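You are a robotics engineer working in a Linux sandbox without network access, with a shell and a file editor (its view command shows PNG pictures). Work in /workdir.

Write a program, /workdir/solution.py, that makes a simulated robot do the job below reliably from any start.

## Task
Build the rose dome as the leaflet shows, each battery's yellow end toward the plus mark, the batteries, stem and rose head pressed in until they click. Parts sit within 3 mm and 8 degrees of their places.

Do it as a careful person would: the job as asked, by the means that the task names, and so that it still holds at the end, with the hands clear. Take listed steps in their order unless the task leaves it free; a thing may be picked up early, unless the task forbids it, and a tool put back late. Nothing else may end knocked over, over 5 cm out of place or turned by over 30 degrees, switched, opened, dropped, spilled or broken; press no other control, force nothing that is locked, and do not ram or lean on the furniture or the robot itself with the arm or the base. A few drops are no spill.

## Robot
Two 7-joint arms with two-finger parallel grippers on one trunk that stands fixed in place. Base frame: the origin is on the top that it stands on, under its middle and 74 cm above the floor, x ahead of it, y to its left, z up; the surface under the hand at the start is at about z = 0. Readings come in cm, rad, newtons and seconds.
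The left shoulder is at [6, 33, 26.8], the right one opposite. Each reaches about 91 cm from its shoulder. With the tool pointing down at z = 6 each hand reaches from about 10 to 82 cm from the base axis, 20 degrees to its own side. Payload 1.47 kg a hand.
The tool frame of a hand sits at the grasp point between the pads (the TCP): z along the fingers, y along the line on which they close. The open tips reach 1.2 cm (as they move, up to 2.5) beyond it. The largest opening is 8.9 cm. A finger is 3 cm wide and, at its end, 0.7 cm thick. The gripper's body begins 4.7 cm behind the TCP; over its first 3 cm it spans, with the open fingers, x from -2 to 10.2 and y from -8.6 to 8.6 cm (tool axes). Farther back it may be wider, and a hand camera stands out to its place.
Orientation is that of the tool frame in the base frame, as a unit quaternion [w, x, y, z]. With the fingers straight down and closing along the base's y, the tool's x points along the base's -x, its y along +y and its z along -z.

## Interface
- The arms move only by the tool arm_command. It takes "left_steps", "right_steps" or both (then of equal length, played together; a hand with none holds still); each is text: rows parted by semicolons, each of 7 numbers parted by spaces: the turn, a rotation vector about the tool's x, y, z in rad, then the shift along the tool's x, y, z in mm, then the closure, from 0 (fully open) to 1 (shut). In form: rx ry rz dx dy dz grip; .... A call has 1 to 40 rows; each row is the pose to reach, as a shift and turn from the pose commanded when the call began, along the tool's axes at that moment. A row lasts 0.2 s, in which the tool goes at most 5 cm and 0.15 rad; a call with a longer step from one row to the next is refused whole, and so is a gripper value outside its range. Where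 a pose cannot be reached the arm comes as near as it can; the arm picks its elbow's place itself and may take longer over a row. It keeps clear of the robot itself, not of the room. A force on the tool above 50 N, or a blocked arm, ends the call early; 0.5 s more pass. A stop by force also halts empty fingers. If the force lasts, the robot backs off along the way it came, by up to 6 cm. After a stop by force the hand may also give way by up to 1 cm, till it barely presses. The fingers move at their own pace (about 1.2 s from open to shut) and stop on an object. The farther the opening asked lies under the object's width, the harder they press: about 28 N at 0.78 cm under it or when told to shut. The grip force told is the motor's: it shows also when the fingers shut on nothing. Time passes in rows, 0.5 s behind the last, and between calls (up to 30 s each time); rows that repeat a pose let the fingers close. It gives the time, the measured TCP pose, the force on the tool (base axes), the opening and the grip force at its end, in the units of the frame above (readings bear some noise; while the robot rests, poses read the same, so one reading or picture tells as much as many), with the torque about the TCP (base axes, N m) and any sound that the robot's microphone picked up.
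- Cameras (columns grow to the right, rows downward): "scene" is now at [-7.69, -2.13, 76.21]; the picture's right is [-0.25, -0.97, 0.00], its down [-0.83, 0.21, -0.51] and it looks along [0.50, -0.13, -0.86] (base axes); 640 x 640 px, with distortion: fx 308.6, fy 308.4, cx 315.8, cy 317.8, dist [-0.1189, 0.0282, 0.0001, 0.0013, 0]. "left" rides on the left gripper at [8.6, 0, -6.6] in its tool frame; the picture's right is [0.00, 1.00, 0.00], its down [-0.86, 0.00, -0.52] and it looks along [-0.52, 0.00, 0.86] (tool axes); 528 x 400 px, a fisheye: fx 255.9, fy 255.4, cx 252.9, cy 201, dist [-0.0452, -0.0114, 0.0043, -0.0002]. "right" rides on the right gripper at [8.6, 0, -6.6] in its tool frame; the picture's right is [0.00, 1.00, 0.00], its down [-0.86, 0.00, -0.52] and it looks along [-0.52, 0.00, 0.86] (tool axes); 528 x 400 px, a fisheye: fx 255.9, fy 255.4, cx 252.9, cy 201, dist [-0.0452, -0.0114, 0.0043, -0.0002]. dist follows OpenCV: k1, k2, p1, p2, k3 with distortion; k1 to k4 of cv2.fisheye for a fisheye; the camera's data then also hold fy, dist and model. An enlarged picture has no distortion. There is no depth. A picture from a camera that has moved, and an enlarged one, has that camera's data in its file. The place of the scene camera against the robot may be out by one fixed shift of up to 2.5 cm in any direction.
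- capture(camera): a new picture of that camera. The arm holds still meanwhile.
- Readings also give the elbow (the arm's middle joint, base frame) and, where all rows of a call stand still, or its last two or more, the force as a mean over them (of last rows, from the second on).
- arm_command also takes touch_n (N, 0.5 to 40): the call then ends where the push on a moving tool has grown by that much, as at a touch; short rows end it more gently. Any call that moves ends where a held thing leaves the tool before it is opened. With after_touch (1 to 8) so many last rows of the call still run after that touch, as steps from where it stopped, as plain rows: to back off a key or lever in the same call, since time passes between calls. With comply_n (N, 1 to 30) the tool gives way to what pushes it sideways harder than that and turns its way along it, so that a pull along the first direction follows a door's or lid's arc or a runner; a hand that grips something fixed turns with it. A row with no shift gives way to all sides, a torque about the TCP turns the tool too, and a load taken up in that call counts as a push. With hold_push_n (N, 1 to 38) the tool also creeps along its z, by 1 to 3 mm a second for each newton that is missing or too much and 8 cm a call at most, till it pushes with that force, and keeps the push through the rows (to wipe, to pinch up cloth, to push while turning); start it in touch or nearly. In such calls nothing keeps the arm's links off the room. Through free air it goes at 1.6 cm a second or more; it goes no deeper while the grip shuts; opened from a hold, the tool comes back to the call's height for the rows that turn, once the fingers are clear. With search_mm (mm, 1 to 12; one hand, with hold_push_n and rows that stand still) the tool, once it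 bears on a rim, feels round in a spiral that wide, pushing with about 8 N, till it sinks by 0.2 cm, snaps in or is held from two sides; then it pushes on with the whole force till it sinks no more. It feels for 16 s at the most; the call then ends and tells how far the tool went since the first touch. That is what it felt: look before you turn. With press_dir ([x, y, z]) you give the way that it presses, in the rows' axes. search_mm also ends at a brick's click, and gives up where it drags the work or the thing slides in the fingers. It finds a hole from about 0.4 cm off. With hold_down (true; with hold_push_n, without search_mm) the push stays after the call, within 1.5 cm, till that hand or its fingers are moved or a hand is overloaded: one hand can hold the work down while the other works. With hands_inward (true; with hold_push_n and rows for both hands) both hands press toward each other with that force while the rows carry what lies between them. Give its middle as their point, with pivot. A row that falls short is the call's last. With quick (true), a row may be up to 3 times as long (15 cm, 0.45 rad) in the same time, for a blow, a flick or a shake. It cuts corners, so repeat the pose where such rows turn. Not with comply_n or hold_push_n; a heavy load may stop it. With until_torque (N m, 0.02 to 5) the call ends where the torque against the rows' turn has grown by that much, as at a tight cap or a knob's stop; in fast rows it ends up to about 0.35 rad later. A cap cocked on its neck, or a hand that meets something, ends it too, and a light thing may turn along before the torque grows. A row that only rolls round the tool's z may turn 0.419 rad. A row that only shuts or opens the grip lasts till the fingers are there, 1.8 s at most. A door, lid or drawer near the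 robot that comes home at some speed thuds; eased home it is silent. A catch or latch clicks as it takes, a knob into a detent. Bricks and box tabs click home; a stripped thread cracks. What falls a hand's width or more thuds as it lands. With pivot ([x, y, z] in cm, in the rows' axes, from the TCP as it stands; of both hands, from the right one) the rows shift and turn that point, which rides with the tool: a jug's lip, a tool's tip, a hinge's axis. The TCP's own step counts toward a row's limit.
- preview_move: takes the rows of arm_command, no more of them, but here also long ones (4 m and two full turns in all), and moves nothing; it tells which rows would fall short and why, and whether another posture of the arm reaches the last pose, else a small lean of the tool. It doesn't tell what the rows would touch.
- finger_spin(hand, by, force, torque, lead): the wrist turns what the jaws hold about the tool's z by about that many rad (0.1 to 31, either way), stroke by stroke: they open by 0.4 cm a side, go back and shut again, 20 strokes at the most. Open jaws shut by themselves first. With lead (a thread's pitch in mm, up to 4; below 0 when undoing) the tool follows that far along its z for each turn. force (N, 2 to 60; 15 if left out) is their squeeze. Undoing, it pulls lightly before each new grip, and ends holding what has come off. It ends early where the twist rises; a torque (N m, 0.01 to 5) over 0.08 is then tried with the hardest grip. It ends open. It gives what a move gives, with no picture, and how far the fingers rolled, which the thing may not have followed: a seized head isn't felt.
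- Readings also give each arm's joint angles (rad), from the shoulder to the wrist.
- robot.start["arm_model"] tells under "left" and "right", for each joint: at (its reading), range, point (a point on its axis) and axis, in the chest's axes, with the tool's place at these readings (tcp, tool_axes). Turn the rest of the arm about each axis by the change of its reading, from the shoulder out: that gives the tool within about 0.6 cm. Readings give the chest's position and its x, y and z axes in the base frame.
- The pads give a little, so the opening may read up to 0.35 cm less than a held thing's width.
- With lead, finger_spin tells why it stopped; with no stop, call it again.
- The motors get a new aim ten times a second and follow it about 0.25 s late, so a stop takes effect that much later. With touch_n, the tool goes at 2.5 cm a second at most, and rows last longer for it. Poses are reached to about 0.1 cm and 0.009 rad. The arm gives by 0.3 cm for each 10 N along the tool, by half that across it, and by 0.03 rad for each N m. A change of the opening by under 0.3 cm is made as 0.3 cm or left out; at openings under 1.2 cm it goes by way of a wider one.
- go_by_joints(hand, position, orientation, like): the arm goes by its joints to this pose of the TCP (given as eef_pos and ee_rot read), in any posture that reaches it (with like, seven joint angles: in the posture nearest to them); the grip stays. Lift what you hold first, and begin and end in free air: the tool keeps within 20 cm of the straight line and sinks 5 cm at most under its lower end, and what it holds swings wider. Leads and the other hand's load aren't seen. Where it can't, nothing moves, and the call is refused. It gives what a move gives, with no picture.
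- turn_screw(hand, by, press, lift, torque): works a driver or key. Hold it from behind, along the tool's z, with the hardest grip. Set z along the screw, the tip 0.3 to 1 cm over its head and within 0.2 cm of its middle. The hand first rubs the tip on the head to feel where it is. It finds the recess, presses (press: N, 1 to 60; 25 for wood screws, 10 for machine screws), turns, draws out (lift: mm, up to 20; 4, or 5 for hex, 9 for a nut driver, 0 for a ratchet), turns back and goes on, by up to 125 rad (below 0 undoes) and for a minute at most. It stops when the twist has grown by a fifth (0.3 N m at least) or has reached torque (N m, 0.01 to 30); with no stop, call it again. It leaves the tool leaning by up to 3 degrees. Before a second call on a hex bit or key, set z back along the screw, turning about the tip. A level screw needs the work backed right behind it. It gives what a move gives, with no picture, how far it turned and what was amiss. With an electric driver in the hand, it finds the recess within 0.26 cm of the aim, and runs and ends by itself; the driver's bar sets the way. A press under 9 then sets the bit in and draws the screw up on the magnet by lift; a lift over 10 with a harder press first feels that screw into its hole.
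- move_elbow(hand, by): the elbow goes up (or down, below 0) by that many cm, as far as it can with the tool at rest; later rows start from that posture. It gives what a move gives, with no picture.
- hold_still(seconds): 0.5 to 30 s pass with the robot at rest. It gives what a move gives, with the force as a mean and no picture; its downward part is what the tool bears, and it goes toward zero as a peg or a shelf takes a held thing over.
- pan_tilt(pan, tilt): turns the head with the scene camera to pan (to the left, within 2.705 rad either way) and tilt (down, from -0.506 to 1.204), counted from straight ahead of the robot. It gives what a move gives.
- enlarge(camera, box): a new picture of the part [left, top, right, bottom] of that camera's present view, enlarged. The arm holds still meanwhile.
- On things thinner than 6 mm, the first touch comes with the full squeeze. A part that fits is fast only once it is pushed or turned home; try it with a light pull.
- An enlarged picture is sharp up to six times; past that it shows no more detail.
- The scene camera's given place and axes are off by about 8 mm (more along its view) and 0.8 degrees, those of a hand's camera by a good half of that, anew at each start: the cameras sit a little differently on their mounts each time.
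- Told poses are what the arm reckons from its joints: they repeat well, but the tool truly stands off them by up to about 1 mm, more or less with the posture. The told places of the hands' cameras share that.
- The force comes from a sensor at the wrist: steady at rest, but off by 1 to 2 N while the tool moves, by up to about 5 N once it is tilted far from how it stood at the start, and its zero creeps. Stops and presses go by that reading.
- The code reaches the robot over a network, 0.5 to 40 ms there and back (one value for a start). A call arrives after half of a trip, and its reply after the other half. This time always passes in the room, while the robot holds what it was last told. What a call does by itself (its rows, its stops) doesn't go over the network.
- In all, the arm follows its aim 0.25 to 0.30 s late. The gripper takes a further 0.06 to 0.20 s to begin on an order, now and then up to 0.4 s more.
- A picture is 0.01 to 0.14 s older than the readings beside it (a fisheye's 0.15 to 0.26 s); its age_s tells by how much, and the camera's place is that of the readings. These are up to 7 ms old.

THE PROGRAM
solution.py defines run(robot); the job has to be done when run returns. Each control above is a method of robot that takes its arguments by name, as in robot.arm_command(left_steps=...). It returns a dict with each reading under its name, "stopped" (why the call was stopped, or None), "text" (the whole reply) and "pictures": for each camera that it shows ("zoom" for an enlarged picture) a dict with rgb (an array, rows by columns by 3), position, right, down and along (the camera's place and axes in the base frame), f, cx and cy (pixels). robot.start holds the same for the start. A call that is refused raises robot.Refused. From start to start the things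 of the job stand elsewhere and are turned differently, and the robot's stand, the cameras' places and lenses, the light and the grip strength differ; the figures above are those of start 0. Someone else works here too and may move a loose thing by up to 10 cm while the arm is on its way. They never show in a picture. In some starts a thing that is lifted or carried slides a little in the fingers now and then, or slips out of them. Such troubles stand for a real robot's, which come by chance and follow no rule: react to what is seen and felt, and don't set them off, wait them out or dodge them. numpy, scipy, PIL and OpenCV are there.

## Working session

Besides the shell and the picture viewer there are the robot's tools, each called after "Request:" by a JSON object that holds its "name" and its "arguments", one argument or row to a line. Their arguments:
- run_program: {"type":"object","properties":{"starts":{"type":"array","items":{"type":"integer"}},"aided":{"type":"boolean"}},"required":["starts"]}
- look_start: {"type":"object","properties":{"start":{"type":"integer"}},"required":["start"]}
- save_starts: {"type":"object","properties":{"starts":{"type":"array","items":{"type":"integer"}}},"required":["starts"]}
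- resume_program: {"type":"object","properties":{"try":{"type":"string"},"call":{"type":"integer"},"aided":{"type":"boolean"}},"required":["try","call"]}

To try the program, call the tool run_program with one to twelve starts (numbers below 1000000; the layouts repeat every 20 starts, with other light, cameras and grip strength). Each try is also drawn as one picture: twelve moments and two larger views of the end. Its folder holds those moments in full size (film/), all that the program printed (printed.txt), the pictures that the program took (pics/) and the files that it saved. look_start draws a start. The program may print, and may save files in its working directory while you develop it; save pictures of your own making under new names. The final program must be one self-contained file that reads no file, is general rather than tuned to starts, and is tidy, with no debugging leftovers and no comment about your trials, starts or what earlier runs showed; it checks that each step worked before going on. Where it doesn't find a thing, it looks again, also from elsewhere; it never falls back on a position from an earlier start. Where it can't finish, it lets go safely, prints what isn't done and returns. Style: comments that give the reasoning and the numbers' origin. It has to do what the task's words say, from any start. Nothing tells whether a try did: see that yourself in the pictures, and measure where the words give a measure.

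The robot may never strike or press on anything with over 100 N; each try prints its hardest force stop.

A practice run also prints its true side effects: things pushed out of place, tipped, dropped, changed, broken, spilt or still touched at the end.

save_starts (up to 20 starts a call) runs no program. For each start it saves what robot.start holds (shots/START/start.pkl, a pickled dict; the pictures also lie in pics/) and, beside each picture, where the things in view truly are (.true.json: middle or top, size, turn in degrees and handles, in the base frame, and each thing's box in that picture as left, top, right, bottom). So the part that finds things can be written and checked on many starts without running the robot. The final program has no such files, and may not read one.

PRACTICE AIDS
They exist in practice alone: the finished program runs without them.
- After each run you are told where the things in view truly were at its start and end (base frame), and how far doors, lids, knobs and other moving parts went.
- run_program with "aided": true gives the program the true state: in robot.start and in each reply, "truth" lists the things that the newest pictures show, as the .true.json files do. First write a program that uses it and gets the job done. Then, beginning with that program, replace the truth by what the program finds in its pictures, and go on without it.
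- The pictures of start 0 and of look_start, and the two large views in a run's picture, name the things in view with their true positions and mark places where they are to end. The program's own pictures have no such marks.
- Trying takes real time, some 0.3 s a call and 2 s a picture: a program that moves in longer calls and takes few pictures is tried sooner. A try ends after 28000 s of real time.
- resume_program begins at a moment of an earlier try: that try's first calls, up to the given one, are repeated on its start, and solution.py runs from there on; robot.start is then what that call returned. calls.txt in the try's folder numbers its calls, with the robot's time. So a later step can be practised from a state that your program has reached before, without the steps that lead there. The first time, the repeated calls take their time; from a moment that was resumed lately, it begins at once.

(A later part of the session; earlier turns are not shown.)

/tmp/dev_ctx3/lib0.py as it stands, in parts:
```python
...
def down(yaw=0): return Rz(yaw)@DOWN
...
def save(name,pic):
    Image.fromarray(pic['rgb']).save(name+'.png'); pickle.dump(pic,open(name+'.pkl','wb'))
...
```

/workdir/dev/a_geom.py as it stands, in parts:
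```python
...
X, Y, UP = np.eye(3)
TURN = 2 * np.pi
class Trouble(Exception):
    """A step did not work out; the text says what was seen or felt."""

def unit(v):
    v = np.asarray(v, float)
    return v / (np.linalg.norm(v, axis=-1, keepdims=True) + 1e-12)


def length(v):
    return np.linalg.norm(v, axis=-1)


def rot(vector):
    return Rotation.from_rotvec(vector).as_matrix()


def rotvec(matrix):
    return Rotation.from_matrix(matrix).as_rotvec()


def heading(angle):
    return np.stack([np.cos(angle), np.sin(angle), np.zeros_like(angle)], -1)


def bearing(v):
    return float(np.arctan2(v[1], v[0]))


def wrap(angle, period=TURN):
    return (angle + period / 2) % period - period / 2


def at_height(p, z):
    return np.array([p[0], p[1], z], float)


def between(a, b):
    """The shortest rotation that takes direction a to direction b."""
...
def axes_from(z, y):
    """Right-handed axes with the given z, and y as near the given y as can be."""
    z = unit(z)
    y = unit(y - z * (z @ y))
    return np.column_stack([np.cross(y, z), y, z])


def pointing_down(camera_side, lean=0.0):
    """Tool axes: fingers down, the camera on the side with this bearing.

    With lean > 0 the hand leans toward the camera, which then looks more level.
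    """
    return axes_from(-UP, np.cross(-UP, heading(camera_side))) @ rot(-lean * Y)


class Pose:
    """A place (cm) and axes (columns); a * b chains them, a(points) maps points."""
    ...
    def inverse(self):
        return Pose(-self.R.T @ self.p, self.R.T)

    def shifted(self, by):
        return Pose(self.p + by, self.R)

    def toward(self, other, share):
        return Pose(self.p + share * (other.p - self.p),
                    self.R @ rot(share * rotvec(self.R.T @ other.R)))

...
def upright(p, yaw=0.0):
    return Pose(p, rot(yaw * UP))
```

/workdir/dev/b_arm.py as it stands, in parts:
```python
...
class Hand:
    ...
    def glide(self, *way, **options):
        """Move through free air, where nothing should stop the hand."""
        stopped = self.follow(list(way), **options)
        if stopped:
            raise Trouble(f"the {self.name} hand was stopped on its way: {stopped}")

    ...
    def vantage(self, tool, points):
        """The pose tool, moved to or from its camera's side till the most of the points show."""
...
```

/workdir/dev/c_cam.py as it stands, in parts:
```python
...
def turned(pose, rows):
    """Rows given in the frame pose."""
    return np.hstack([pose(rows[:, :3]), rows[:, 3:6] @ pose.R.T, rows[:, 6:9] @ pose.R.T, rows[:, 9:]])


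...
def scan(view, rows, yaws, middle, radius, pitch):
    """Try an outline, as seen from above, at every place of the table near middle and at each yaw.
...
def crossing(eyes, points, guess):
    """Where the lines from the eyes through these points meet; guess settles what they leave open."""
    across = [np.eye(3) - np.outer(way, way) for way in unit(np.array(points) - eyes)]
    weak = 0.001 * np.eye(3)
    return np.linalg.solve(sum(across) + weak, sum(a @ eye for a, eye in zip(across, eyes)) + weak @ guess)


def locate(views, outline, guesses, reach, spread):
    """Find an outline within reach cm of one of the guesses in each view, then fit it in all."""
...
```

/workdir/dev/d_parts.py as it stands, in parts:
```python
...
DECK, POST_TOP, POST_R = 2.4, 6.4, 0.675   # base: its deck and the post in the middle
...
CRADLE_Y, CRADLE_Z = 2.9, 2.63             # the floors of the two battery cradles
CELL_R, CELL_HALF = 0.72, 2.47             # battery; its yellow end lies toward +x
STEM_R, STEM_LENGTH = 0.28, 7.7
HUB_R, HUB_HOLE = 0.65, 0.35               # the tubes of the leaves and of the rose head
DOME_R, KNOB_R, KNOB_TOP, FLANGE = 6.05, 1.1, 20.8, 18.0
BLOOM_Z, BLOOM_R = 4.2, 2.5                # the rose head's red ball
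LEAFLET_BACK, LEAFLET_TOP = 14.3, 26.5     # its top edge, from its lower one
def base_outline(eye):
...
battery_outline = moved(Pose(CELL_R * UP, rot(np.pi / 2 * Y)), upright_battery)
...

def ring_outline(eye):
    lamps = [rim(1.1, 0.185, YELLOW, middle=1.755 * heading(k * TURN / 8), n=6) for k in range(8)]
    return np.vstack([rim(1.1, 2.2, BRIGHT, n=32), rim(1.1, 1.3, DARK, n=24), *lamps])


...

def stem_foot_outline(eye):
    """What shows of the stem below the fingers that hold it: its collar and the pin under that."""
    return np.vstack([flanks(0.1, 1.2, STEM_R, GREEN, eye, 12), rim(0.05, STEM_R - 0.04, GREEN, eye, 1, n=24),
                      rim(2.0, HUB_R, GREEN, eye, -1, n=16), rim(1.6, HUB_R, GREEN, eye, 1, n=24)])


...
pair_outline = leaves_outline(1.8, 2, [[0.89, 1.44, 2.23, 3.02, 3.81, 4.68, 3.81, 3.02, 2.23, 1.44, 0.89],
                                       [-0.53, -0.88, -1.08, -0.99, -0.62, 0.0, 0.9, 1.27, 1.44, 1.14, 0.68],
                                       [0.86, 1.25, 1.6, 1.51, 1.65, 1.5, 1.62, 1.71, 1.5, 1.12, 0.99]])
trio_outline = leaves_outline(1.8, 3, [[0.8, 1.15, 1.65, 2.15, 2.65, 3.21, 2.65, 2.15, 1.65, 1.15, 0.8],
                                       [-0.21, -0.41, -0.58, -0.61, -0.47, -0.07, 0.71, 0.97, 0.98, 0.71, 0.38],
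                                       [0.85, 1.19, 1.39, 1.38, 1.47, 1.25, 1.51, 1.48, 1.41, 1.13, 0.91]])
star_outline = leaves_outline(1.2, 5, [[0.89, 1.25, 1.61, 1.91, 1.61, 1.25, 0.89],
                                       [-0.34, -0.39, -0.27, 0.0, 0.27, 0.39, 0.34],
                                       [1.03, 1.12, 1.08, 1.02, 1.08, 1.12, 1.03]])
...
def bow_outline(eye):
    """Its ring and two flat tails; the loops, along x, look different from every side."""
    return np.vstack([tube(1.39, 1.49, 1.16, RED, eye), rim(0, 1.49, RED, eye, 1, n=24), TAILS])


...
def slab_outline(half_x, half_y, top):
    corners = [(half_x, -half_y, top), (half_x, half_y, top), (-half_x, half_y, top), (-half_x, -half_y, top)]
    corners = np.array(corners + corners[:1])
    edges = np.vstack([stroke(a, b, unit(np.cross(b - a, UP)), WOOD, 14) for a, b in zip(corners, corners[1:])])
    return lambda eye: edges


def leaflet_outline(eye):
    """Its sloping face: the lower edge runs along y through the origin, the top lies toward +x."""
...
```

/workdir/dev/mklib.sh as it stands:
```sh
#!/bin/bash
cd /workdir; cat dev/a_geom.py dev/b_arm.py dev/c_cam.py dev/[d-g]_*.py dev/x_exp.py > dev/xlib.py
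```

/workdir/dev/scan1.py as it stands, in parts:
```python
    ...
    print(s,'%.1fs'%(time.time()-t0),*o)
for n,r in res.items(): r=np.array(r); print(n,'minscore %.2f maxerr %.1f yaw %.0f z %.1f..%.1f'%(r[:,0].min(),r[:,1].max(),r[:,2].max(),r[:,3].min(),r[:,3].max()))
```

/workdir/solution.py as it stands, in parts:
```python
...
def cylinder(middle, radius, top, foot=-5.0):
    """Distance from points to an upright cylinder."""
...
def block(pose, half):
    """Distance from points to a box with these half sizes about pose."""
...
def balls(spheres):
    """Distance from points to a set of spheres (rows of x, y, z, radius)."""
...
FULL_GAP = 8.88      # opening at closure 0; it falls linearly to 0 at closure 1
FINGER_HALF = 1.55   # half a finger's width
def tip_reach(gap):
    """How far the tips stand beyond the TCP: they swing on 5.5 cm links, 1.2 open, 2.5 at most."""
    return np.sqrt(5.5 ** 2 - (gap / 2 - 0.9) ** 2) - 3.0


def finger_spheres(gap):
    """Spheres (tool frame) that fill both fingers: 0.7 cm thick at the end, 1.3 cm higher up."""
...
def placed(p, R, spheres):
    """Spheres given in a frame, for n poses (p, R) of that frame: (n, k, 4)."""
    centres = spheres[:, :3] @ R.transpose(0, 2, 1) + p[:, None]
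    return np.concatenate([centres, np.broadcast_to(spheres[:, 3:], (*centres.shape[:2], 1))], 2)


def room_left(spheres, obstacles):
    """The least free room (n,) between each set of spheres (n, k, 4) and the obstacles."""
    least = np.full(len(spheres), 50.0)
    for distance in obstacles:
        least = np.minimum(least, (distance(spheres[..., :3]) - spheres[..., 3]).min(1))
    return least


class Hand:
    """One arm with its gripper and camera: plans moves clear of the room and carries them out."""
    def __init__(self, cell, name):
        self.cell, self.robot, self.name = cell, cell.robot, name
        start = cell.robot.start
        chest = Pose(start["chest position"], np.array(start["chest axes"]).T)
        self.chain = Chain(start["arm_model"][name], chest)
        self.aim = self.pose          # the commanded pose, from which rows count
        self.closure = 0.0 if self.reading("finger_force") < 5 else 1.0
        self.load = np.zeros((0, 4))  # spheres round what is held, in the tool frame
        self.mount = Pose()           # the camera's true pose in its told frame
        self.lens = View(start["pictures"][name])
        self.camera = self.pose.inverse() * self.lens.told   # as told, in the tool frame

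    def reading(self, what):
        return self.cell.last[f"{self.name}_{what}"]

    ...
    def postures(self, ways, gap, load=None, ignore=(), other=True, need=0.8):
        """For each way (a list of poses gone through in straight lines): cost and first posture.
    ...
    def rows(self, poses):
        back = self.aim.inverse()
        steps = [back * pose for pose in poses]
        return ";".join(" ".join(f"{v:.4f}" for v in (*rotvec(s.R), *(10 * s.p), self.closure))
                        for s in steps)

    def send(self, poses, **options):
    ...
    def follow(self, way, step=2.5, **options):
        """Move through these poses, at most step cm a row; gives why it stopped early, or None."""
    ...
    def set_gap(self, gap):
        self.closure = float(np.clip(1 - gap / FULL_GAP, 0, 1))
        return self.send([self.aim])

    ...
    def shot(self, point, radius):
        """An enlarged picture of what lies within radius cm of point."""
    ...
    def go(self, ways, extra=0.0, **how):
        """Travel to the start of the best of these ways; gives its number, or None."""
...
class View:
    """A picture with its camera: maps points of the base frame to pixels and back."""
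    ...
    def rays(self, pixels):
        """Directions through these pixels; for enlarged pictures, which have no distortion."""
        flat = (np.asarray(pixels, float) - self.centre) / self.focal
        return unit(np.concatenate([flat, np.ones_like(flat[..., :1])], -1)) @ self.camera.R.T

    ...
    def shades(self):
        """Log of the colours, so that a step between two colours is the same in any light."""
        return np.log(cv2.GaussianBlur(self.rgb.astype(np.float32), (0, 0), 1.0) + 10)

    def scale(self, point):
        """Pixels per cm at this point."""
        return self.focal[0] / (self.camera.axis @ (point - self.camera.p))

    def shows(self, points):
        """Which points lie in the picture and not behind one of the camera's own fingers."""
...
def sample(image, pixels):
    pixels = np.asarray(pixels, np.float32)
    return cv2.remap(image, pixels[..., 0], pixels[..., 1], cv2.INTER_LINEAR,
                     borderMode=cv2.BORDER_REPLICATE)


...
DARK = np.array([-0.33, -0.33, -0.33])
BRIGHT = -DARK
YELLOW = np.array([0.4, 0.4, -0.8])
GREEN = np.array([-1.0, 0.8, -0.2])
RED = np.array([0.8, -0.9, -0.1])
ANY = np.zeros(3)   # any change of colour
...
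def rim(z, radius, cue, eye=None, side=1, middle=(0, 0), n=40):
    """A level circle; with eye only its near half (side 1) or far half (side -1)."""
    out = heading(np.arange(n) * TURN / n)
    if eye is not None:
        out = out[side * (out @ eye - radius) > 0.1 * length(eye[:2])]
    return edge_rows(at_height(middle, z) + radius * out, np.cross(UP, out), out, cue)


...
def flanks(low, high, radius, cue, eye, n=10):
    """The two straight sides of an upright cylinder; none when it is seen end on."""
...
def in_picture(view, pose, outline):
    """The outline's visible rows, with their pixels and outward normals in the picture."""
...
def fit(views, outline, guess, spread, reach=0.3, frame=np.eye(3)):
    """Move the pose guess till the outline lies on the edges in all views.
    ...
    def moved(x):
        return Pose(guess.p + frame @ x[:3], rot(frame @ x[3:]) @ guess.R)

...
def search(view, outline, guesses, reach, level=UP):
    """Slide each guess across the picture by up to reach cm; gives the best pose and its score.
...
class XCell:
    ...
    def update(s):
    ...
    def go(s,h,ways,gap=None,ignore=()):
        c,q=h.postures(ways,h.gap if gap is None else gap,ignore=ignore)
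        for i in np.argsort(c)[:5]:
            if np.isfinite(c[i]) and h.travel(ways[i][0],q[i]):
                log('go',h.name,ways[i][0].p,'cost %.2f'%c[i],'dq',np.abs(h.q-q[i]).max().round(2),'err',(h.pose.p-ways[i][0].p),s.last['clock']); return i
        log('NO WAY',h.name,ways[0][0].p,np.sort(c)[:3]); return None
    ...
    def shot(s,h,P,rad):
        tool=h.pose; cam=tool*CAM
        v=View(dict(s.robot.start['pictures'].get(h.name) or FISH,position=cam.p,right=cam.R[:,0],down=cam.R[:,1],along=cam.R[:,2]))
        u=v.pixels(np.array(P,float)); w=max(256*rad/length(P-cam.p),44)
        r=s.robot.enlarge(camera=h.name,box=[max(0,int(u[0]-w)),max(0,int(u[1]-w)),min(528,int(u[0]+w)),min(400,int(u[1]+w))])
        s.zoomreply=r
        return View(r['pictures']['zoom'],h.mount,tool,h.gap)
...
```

View /tmp/m.png

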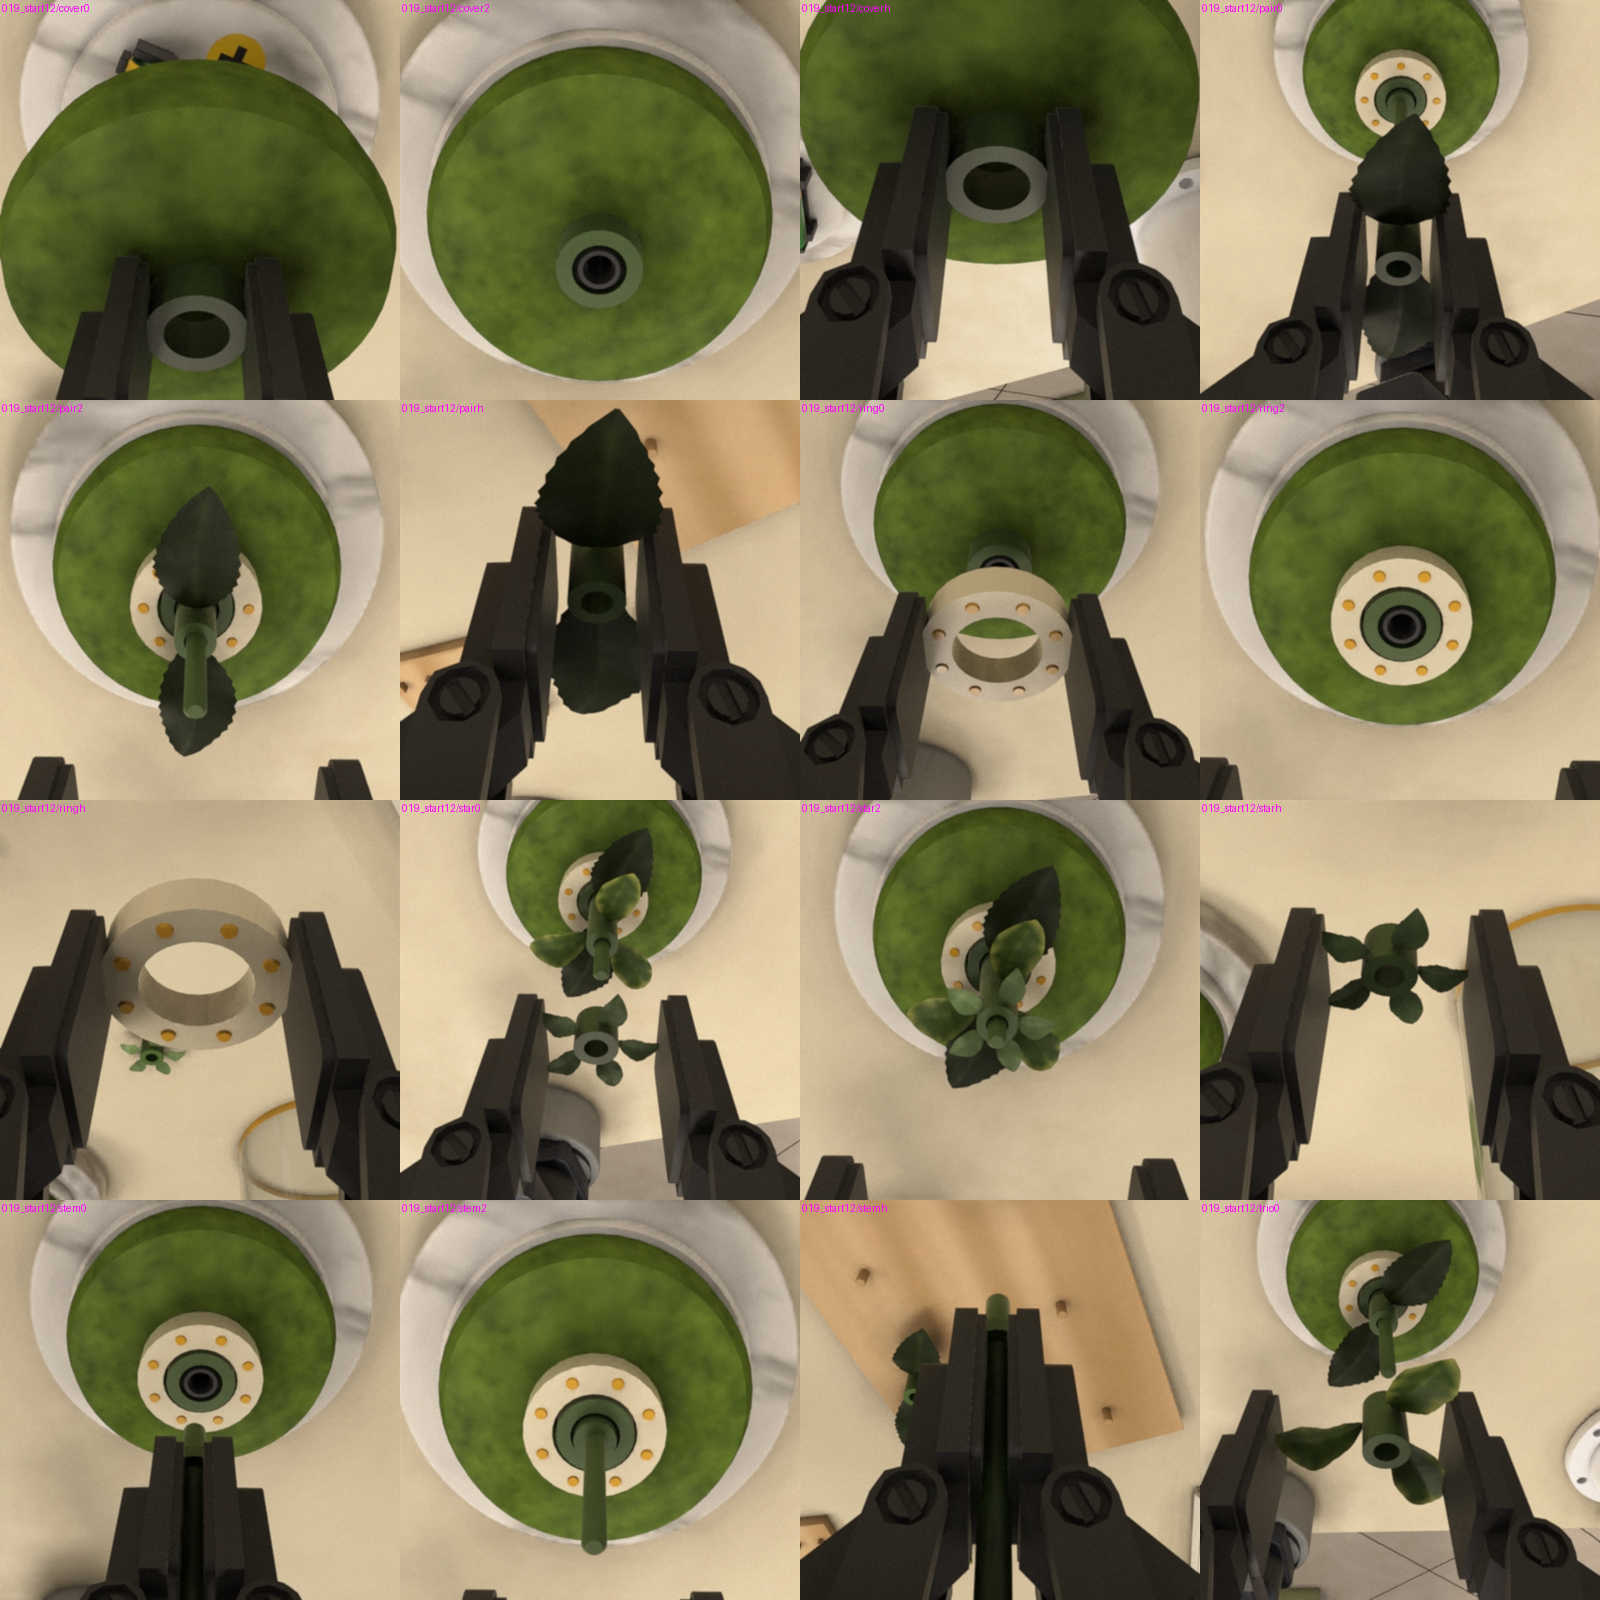

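```bash
cd /workdir; cat > dev/e_things.py <<'E'
# ---------------------------------------------------------------- the things on the table

ABOVE = 100 * UP
FIXED = 0.002   # as a spread: this turn is not to be fitted


def by_hue(rows):
    """The same rows, deaf to brightness: shadows and black things then count for nothing."""
    cues = rows[:, 9:]
    tinted = np.ptp(cues, axis=1, keepdims=True) > 0
    return np.hstack([rows[:, :9], np.where(tinted, 1.5 * (cues - cues.mean(1, keepdims=True)), cues)])


def widened(rows, by):
    """The same rows, scanned with a longer step from inside to outside."""
    return rows * ([1] * 6 + [by] * 3 + [1] * 3)


def beads(radius, z, size, count, turn=0.0):
    """So many spheres of this size on a level circle."""
    middles = radius * heading(turn + np.arange(count) * TURN / count) + z * UP
    return np.column_stack([middles, np.full(count, size)])


def pole(heights, size):
    return np.array([(0, 0, z, size) for z in heights], float)


class Thing:
    """Something that is found from above and that the arms keep clear of."""

    middle = np.zeros(3)   # the point by which it is found, in its own frame
    raised = 0.0           # how high its foot is expected

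    def __init__(self, name, outline, solid, turns, core, sure, plan=None, pitch=0.25):
        self.name, self.outline = name, outline
        self.solid = np.vstack(solid)   # spheres that fill it
        self.top = (self.solid[:, 2] + self.solid[:, 3]).max()
        self.turns = turns              # how often it looks the same in a full turn; 0: round
        self.core = core                # radius of the patch of table that it has to itself
        self.sure = sure                # scan score from which it counts as seen
        self.plan = outline(ABOVE) if plan is None else plan   # what the scan looks for
        self.pitch = pitch              # the scan's cell
        self.pose = None                # unknown till it is seen, and while it is held
        self.seat = None                # its pose in the base's frame, once it is built in

    @property
    def place(self):
        return self.pose(self.middle)

    def yaws(self):
        """Steps that move its outer edge by under three scan cells."""
        if not self.turns:
            return np.zeros(1)
        span = TURN / self.turns
        return np.linspace(0, span, int(span * length(self.plan[:, :2]).max() / (2.6 * self.pitch)) + 2)[:-1]

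    def from_scan(self, pose, view):
        """Its pose, given where the scan found its plan; of like turns the one it had before."""
        if self.pose is None or self.turns == 1:
            return pose
        turn = wrap(pose.yaw - self.pose.yaw, TURN / self.turns) if self.turns else 0.0
        return upright(pose.p, self.pose.yaw + turn)

    def gauge(self, views, guess):
        """Its exact pose from close views, with the share of its outline that was seen there."""
        turns = np.linspace(-0.35, 0.35, 9) if self.turns else [0.0]
        return locate(views, self.outline, [guess * Pose(R=rot(turn * UP)) for turn in turns], 1.6,
                      [0.3, 0.3, 0.5, FIXED, FIXED, 0.1 if self.turns else FIXED])

    def spheres(self, pose):
        return placed(pose.p[None], pose.R[None], self.solid)[0]

    def obstacles(self):
        return [balls(self.spheres(self.pose))]


class Board(Thing):
    """A wooden plate; parts may lie on it."""

    def __init__(self, name, half, pegs, turns, sure, pitch):
        super().__init__(name, slab_outline(*half), pegs, turns, 0, sure, pitch=pitch)
        self.half = np.array(half)

    def obstacles(self):
        return super().obstacles() + [block(self.pose, self.half)]


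class Leaflet(Thing):
    def __init__(self):
        super().__init__("leaflet", leaflet_outline, [pole([0], 0)], 1, 0, 0.45,
                         widened(leaflet_outline(ABOVE), 1.5), 0.5)

    def yaws(self):
        return np.radians(np.arange(-30, 31, 2.0))   # it stands facing the robot

    def obstacles(self):
        back, face = self.pose.inverse(), unit([-LEAFLET_TOP, 0, LEAFLET_BACK])

        def distance(points):
            p = back(points)
            return np.maximum.reduce([p @ face, np.abs(p[..., 1]) - 21, p[..., 2] - LEAFLET_TOP, p[..., 0] - 19.3])
        return [distance]


# ---------------------------------------------------------------- the parts and their grips

ROUND = np.arange(16) * TURN / 16
LEANS = (0.0, 0.22, -0.22, 0.42, -0.42)


def grips(sides, leans, low, contact, width, across=0.0, ahead=0.0):
    """Grips from above, as (tool pose in the part's frame, cost), the camera toward each of sides.

    The fingers' lowest corner is at height low, and at height contact the pads' middle is on
    the part's axis, but for across (along the tool's y) and ahead (the axis toward the camera).
    """
    made = []
    for lean in leans:
        slope, rise = np.tan(abs(lean)) + 1e-9, contact - low
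        covered = min(rise / slope, 2 * FINGER_HALF / np.cos(lean) - rise * slope)
        way = 1 if lean >= 0 else -1
        for side in sides:
            R = pointing_down(side, lean)
            corner = low * UP + (way * (covered - rise * slope) / 2 - ahead) * heading(side)
            made.append((Pose(corner + R @ [-way * FINGER_HALF, across, -tip_reach(width)], R), 5 * abs(lean)))
    return made


def along_leaves(count, leans, low, contact, width, across):
    """One pad on a leaf's tip, the other against the two leaves opposite."""
    leaves = np.arange(count) * TURN / count
    return [grip for way in (1, -1)
            for grip in grips(leaves + way * np.pi / 2, leans, low, contact, width, way * across)]


class Part(Thing):
    """A thing that is built in: how it is gripped and where it goes."""

    click = False    # it has to be pressed home
    heavy = False    # it has to hang straight
    clear = False    # the camera sees through it
    squeeze = 0.0    # the opening that is asked for to hold it
    slack = 0.4      # it is down when it bears within so much of its height
    play = 0.6       # seen farther from the axis, it is not on its guide

    def fitting(self, grips, widths, wide, height, lead, **traits):
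        self.grips = grips
        self.widths = widths       # least and greatest opening while it is held
        self.wide = wide           # the opening with which the fingers come to it
        self.loose = wide          # and that with which they leave it
        self.height = height       # of its foot in the finished dome
        self.lead = lead           # how far above that it meets what guides it
        self.held_outline = self.outline
        vars(self).update(traits)
        return self

    def seats(self):
        """Its poses in the finished dome, in the base's frame; the leaflet lines all up with x."""
        count = self.turns or len(ROUND)
        return [upright(self.height * UP, k * TURN / count) for k in range(count)]

    def gauge_held(self, view, guess):
        """Its pose in the fingers. One view tells depth poorly, so that is trusted unless it has slid."""
        spread = np.array([0.3, 0.15, 0.04, 0.02, 0.05, 0.1 if self.turns else FIXED])
        found, _ = search(view, self.held_outline, [guess], 1.3, view.tool.axis)
        pose, score = fit([view], self.held_outline, found, spread, frame=view.tool.R)
        if length(pose.p - guess.p) > 0.25:
            spread[2], spread[4] = 0.5, 0.12
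            pose, score = fit([view], self.held_outline, pose, spread, frame=view.tool.R)
        return pose, score


class Battery(Part):
    def __init__(self):
        solid = [(x, 0, CELL_R, CELL_R) for x in np.linspace(-1.8, 1.8, 5)]
        super().__init__("battery", battery_outline, solid, 1, 1.0, 0.75, by_hue(battery_outline(ABOVE)))
        # It first bears on the cradle's clips, 0.65 cm above its place.
        self.fitting(grips([0, np.pi], LEANS, 0.25, CELL_R, 1.4), (1.1, 1.7), 3.4, CRADLE_Z + 0.05, 1.5,
                     click=True, slack=0.9, loose=2.2)

    def seats(self):
        """In either cradle, rolled by 0.2 rad: leaning so, the inner finger misses the post."""
        middle = Pose(CELL_R * UP)
        return [Pose([0, side * CRADLE_Y, self.height]) * middle * Pose(R=rot(-0.2 * side * X)) * middle.inverse()
                for side in (1, -1)]


class Rose(Part):
    """It lies on its side, x upward. The pads take its bloom from above; the tool leans to stand it up."""

    middle = BLOOM_Z * UP

    def __init__(self):
        solid = [pole([BLOOM_Z], BLOOM_R), pole([0.6], 0.85), pole([1.8], 1.1)]
        super().__init__("rose head", socket_outline, solid, 0, 2.0, 0.85, by_hue(rim(BLOOM_R, 2.3, RED)), 0.4)
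        made = []
        for lean in np.radians([35, 45, 55, 65, 75, 85]):
            for side in (0.0, 0.2, -0.2):
                R = pointing_down(side, lean)
                # The tips reach 1.3 cm past the bloom's middle.
                made.append((Pose(self.middle + R[:, 2] * (1.3 - tip_reach(5.0)), R), 2 * abs(lean - 0.9) + 5 * abs(side)))
        self.fitting(made, (4.0, 5.8), 7.2, 11.6, 0.9, click=True)

    def lying(self, foot, bloom):
        axis = unit(bloom - foot)
        return Pose(foot, axes_from(axis, np.cross(axis, UP) + 1e-6 * Y))

    def bloom(self, views, guess):
        """The middle of the red ball near guess, or None."""
        points = []
        for view in views:
            red = view.shades[..., 0] - view.shades[..., 1:].max(-1) > 0.55
            pixels = np.argwhere(ndimage.binary_opening(red))[:, ::-1].astype(np.int32)
            pixels = pixels[length(pixels - view.pixels(guess)) < 3.6 * view.scale(guess)]
            if len(pixels) < 6 * view.scale(guess) ** 2:   # its outline holds about 15 square cm
                return None
            hull = cv2.moments(cv2.convexHull(pixels))
            points.append(view.camera.p + view.rays(np.array([hull["m10"], hull["m01"]]) / hull["m00"]))
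        return crossing([view.camera.p for view in views], points, guess)

    def pointing(self, views, bloom):
        """Its pose with the socket in the greenest of all directions round the bloom."""
        k = np.arange(1500) + 0.5   # a golden-angle spiral spreads directions evenly
        rise = 1 - 2 * k / len(k)
        ways = heading(2.39996 * k) * np.sqrt(1 - rise ** 2)[:, None] + UP * rise[:, None]
        ways = ways[ways[:, 2] > -0.42]   # lower, the socket would be in the table
        score = 0
        for view in views:
            green = view.shades[..., 1] - view.shades[..., 0]
            green = cv2.GaussianBlur(np.clip(green - np.median(green), 0, 0.3), (0, 0), 0.35 * view.scale(bloom))
            score = score + sample(green, view.pixels(bloom + 3.6 * ways)[:, None])[:, 0]
        return self.lying(bloom + BLOOM_Z * ways[score.argmax()], bloom)

    def from_scan(self, pose, view):
        return self.pointing([view], pose.p + BLOOM_R * UP)

    def gauge(self, views, guess):
        bloom = self.bloom(views, guess(self.middle))
        if bloom is None:
            return guess, 0.0
        if guess.tilt < 0.3:   # upright, it hides its socket
            return guess.shifted(bloom - guess(self.middle)), 1.0
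        pose, score = fit(views, socket_outline, self.pointing(views, bloom), [0.3, 0.3, 0.3, 0.1, 0.1, 0.1], 0.4)
        return self.lying(pose.p, bloom), score

    def gauge_held(self, view, guess):
        """Squeezed, the bloom stays where it is but may turn, so the socket is looked for all round."""
        found, _ = search(view, socket_outline, [guess], 1.3, view.camera.axis)
        pose, score = fit([view], socket_outline, found, [0.3, 0.3, 0.3, 0.1, 0.1, 0.1])
        return Pose(pose.p, between(guess.axis, guess(self.middle) - pose.p) @ guess.R), score


def leaf_part(name, outline, count, height, leaf, sure, pitch, plan):
    solid = [pole([0.6, height - 0.6], 0.65)] + [beads(r, z, size, count) for r, z, size in leaf]
    return Part(name, outline, solid, count, 0.7, sure, plan, pitch)


def make_parts():
    """The parts in the leaflet's order."""
    solid = [beads(3.9, 1.3, 1.35, 16), beads(2.0, 1.4, 1.3, 6), pole([2.8], 1.25)]
    cover = Part("moss cover", cover_outline, solid, 0, 5.0, 0.65,
                 by_hue(np.vstack([rim(1.5, 5.2, GREEN), rim(4, 1.2, -YELLOW, n=12)])), 0.4)
    cover.fitting(grips(ROUND, LEANS, 2.95, 3.6, 2.3), (1.9, 2.7), 4.2, DECK, 4.0)

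    ring = Part("light ring", ring_outline, [beads(1.7, 0.55, 0.58, 12)], 8, 2.0, 0.73, ring_outline(ABOVE)[:56], 0.2)
    ring.fitting(grips(ROUND, LEANS, 0.2, 0.7, 4.3), (3.8, 4.7), 6.0, 5.2, 1.2)

    shaft = np.vstack([rim(z, STEM_R, GREEN, n=8) for z in (3, 4, 5, 6, 7, 7.5)] + [rim(2, HUB_R, GREEN, n=16)])
    stem = Part("stem", stem_outline, [pole(np.arange(0.3, 7.5, 0.59), 0.33), pole([1.8], 0.68)], 0, 0.7, 0.5, shaft, 0.2)
    # It stands in a socket of the peg board. The tips take it just over its collar, and push on that.
    stem.fitting(grips(ROUND, LEANS[:3], 2.1, 3.6, 0.6, ahead=0.7), (0.3, 0.9), 3.0, 4.8, 1.6,
                 click=True, raised=1.2, held_outline=stem_foot_outline)

    pair = leaf_part("leaf pair", pair_outline, 2, 1.8, [(1.5, 1.1, 0.8), (2.5, 1.3, 1.2), (3.8, 1.5, 0.8)],
                     0.7, 0.25, pair_outline(ABOVE)[48:])
    pair.fitting(grips([0, np.pi], LEANS, 0.3, 1.2, 2.0), (1.1, 2.8), 4.4, 6.8, 5.7)

    trio = leaf_part("leaf trio", trio_outline, 3, 1.8, [(1.4, 1.2, 0.6), (2.3, 1.2, 0.8)],
                     0.72, 0.25, trio_outline(ABOVE)[48:])
    trio.fitting(along_leaves(3, LEANS, 0.3, 1.3, 4.8, 0.78), (3.6, 5.3), 6.5, 8.6, 3.9)

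    star = leaf_part("sepal star", star_outline, 5, 1.2, [(1.4, 1.0, 0.45)], 0.5, 0.2,
                     np.vstack([star_outline(ABOVE)[48:], widened(by_hue(rim(1.1, 1.55, GREEN, n=20)), 3.5)]))
    star.fitting(along_leaves(5, (0.0, 0.18, -0.18, 0.35, -0.35), 0.2, 1.05, 3.45, 0.17), (2.7, 3.9), 5.2, 10.4, 2.1)

    # The thin gold band is scanned as two steps, each with its inner sample on the band.
    band = [rim(0.2, DOME_R - 0.1 + 0.27 * way, way * (YELLOW + DARK), n=24) for way in (1, -1)]
    dome = Part("dome", dome_outline, [beads(5.1, 1.0, 1.0, 16), pole([6.1, 9, 11.6], 6.1), pole([18, 19.7], 1.2)], 0, 5.8,
                0.36, np.vstack(band + [rim(FLANGE, 1.66, YELLOW, n=32), rim(20.5, KNOB_R, YELLOW, n=16)]))
    # Nothing centres it on the base, so it has to be seen well within the task's 3 mm.
    dome.fitting(grips(ROUND, LEANS, 18.5, 19.7, 2.1), (1.7, 2.5), 4.2, 1.6, 3.6, heavy=True, clear=True, play=0.2)

    loops = [beads(r, z, size, 2) for r, z, size in ((2.2, 0.8, 0.6), (3.7, 1.0, 1.0), (3.9, 1.9, 0.9))]
    tails = [beads(r, 0.4, size, 2, np.radians(-48)) for r, size in ((2.4, 0.5), (3.9, 0.8))]
    bow = Part("bow", bow_outline, [pole([0.6], 1.4), *loops, *tails], 2, 1.5, 0.62, by_hue(bow_outline(ABOVE)))
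    # Its ring is soft: an opening of 2.7 cm holds it with 2 to 3 N. Even so it rubs on the knob
    # till it is let go, and then slides down the rest of the way.
    bow.fitting(grips([-0.47, np.pi - 0.47], LEANS, 0.2, 0.8, 2.8), (2.5, 3.1), 4.3, 1.6 + FLANGE, 2.8,
                squeeze=2.7, slack=1.8)
    return [Battery(), Battery(), cover, ring, stem, pair, trio, star, Rose(), dome, bow]


def make_base():
    solid = [beads(6.5, 0.8, 0.9, 28), beads(3.9, 1.9, 1.5, 12), pole([3.0, 3.9, 4.8, 5.7], 0.72)]
    return Thing("base", base_outline, solid, 1, 7.0, 0.72, base_outline(ABOVE)[::2], 0.33)


def make_boards():
    """The peg board, with the stem's socket at (-8.5, 4), and the small battery rest."""
    pegs = [(0, 4, 1.7, 0.3), (8.5, 4, 1.7, 0.3), (-5.5, -4.5, 1.7, 0.3), (5.5, -4.5, 1.7, 0.3), (-8.5, 4, 1.9, 0.9)]
    return [Board("peg board", (12, 8, 1.0), pegs, 2, 0.55, 0.5), Board("rest", (4, 4, 0.8), [pole([0], 0)], 4, 0.58, 0.33)]

E
cat > dev/f_table.py <<'E'
# ---------------------------------------------------------------- what is known of the table

# The top, the wall behind it, and the mast of the scene camera: foot, neck, bar and leaning post.
ROOM = [lambda points: points[..., 2], lambda points: 76 - points[..., 0],
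        cylinder([0, 0], 5, 4.5), cylinder([0, 0], 3.5, 8), block(Pose([-1, 0, 8.7]), np.array([7, 1.8, 1.2])),
        block(Pose([-9.5, 0, 45], rot(-0.26 * Y)), np.array([1.2, 1, 37]))]
FEET = np.array([[6, 33], [6, -33], [0, 0]])   # of the arms and of the mast


def unseen(points):
    """While the tall things are not found, they may be anywhere but right at the arms' feet."""
    at_foot = length(points[..., None, :2] - FEET[:2]).min(-1) < 15
    return np.where(at_foot, 50.0, points[..., 2] - LEAFLET_TOP - 0.5)


class Table:
    """The things and where they were last seen."""

    def __init__(self):
        self.leaflet, self.boards, self.base, self.parts = Leaflet(), make_boards(), make_base(), make_parts()
        self.cover, self.ring, self.stem = self.parts[2:5]
        self.rose, self.dome = self.parts[8:10]
        # Plain shapes are looked for last, when the others have claimed their places.
        self.things = [self.leaflet, *self.boards, self.base] + [self.parts[i] for i in (2, 8, 9, 10, 0, 1, 5, 6, 3, 7, 4)]
        self.blind = True

    def built(self):
        return [self.base] + [part for part in self.parts if part.seat is not None]

    def obstacles(self, ignore=()):
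        return ROOM + [unseen] * self.blind + [distance for thing in self.things for distance in
                                               (thing.obstacles() if thing.pose and thing not in ignore else [])]

    def record(self, thing, pose):
        """Note a thing's pose; what is built into the base goes with the base."""
        thing.pose = pose
        if thing is self.base:
            for part in self.built()[1:]:
                part.pose = pose and pose * part.seat
        board = self.boards[0]
        if thing is self.stem and pose and board.pose and board.pose.inverse()(pose.p)[0] > 0:
            board.pose = board.pose * upright([0, 0, 0], np.pi)   # the stem tells its ends apart

    def floor(self, p):
        """The height of what a thing at p stands on."""
        return max([0.0] + [board.half[2] for board in self.boards
                            if board.pose and (np.abs(board.pose.inverse()(p))[:2] < board.half[:2]).all()])

    def possible(self, thing, p, view):
        """Not so, if another thing is there, or the leaflet is in the way: it shows the parts too."""
        if not -5 < p[0] < 74 or length(p[:2] - FEET).min() < 8:
            return False
        if thing is self.leaflet:
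            return p[0] > 35 and abs(p[1]) < 35
        if self.leaflet.pose:
            way = p + np.linspace(0.02, 1, 40)[:, None] * (view.camera.p - p)
            if self.leaflet.obstacles()[0](way).min() < -0.3:
                return False
        return not any(other is not thing and other.pose and other.seat is None and other.core and thing.core
                       and length((other.place - p)[:2]) < other.core + thing.core - 0.5
                       for other in self.things)

    def looks(self, thing):
        """What shows of a thing from above, and at which height: the cover hides the base's marks."""
        if thing is self.base and self.cover.seat:
            return self.cover, DECK
        return thing, thing.raised

    def spot(self, thing, views, near=None, radius=34.0):
        """Scan the views for a thing, near a place or under each camera; records it if it is seen."""
        shown, raised = self.looks(thing)
        plan = turned(Pose(raised * UP), shown.plan)
        hits = [(score, pose, view) for view in views
                for pose, score in scan(view, plan, shown.yaws(), view.camera.p if near is None else near, radius, shown.pitch)
                if score > 0.7 * shown.sure and self.possible(thing, pose.p, view)]

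        def merit(hit):
            """A second view that agrees settles close calls."""
            same = [score for score, pose, view in hits if view is not hit[2] and length(pose.p - hit[1].p) < 2.5]
            return hit[0] + 0.15 * max(same, default=0)
        sure = [hit for hit in hits if hit[0] >= shown.sure]
        if not sure:
            return False
        _, pose, view = max(sure, key=merit)
        # On a board, it is nearer to the camera along the same line of sight.
        higher = max(0, self.floor(pose.p) - raised) if thing.core else 0
        sight = view.camera.p - pose.p - plan[:, 2].mean() * UP
        pose = pose.shifted(higher * sight / sight[2] + thing.raised * UP)
        self.record(thing, thing.from_scan(pose, view) if shown is thing else upright(pose.p, self.base_yaw))
        return True

    def refresh(self, view):
        """Bring up to date all that the view should show; gives what is no longer to be seen there."""
        missing = []
        for thing in self.things[1:]:
            if thing.pose and thing.seat is None:
                shown, raised = self.looks(thing)
                place = thing.place
                if view.shows(upright(at_height(place, raised), thing.pose.yaw)(shown.plan[:, :3])).mean() > 0.85:
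                    # Someone may have moved it by up to 10 cm.
                    if not any(self.spot(thing, [view], place, radius) for radius in (2.5, 13)):
                        missing.append(thing)
                    elif length((thing.place - place)[:2]) > 1.5: log("MOVED", thing.name, place, thing.place)   #D
        return missing

E
cat > dev/g_cell.py <<'E'
# ---------------------------------------------------------------- looking round

# From 55 cm up, seven pictures cover the top within the arms' reach: (hand, x, y).
SURVEY = [(0, 52, 36), (0, 26, 44), (0, 22, 8), (1, 46, -2), (1, 44, -36), (1, 24, -48), (1, 16, -14)]
# Views of the base that tell a camera's shift from its turn: (bearing, lean, distance, to the side).
CALIBRATION = [(-2, 0, 24, 0), (-1, -0.37, 22, 9), (0, 0, 30, -11), (0, 0.24, 20, 0), (1, -0.28, 26, -9), (2, 0, 22, 9)]


class Cell(Table):
    """The two arms at the table, and how they look at it."""

    def __init__(self, robot):
        super().__init__()
        self.robot, self.last, self.clicks = robot, robot.start, 0
        self.hands = [Hand(self, "left"), Hand(self, "right")]

    def note(self, reply):
        self.last = reply
        self.clicks += "snap" in str(reply.get("heard"))
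        if reply.get("heard"): log("HEARD", reply["heard"])   #D

    def park(self, hand):
        """Out to its own side and high up, where it is in nobody's way."""
        place = np.array([-4, 74 * np.sign(hand.chain.shoulder[1]), 38])
        if length(hand.pose.p - place) > 5 and hand.go([[Pose(place, pointing_down(side))] for side in ROUND]) is None:
            raise Trouble(f"the {hand.name} arm finds no way to the side")

    def overhead(self, hand, point, height=42.0):
        """Bring the camera over point, and the hand higher than any loose thing. False if it can't."""
        self.park(hand.other)
        R = pointing_down(0, -0.3)   # so the point lies clear of the fingers in the picture
        if hand.part and hand.part.heavy:
            R = between(hand.pose.R @ hand.held.axis, UP) @ hand.pose.R
            height += 10
        point = at_height(point, 0)
        tool = hand.vantage(Pose(point + height * UP - R @ hand.camera.p, R), point + beads(6, 2, 0, 12)[:, :3])
        side = heading(bearing(R[:, 0]))
        spins = [upright(point, turn) * Pose(-point) for turn in ROUND]
        for lower in (0, 4, 9, 15):
            for shifts in ([0], [7, -7], [14, -14]):
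                ways = [[spin * tool.shifted(by * side - lower * UP)] for by in shifts for spin in spins]
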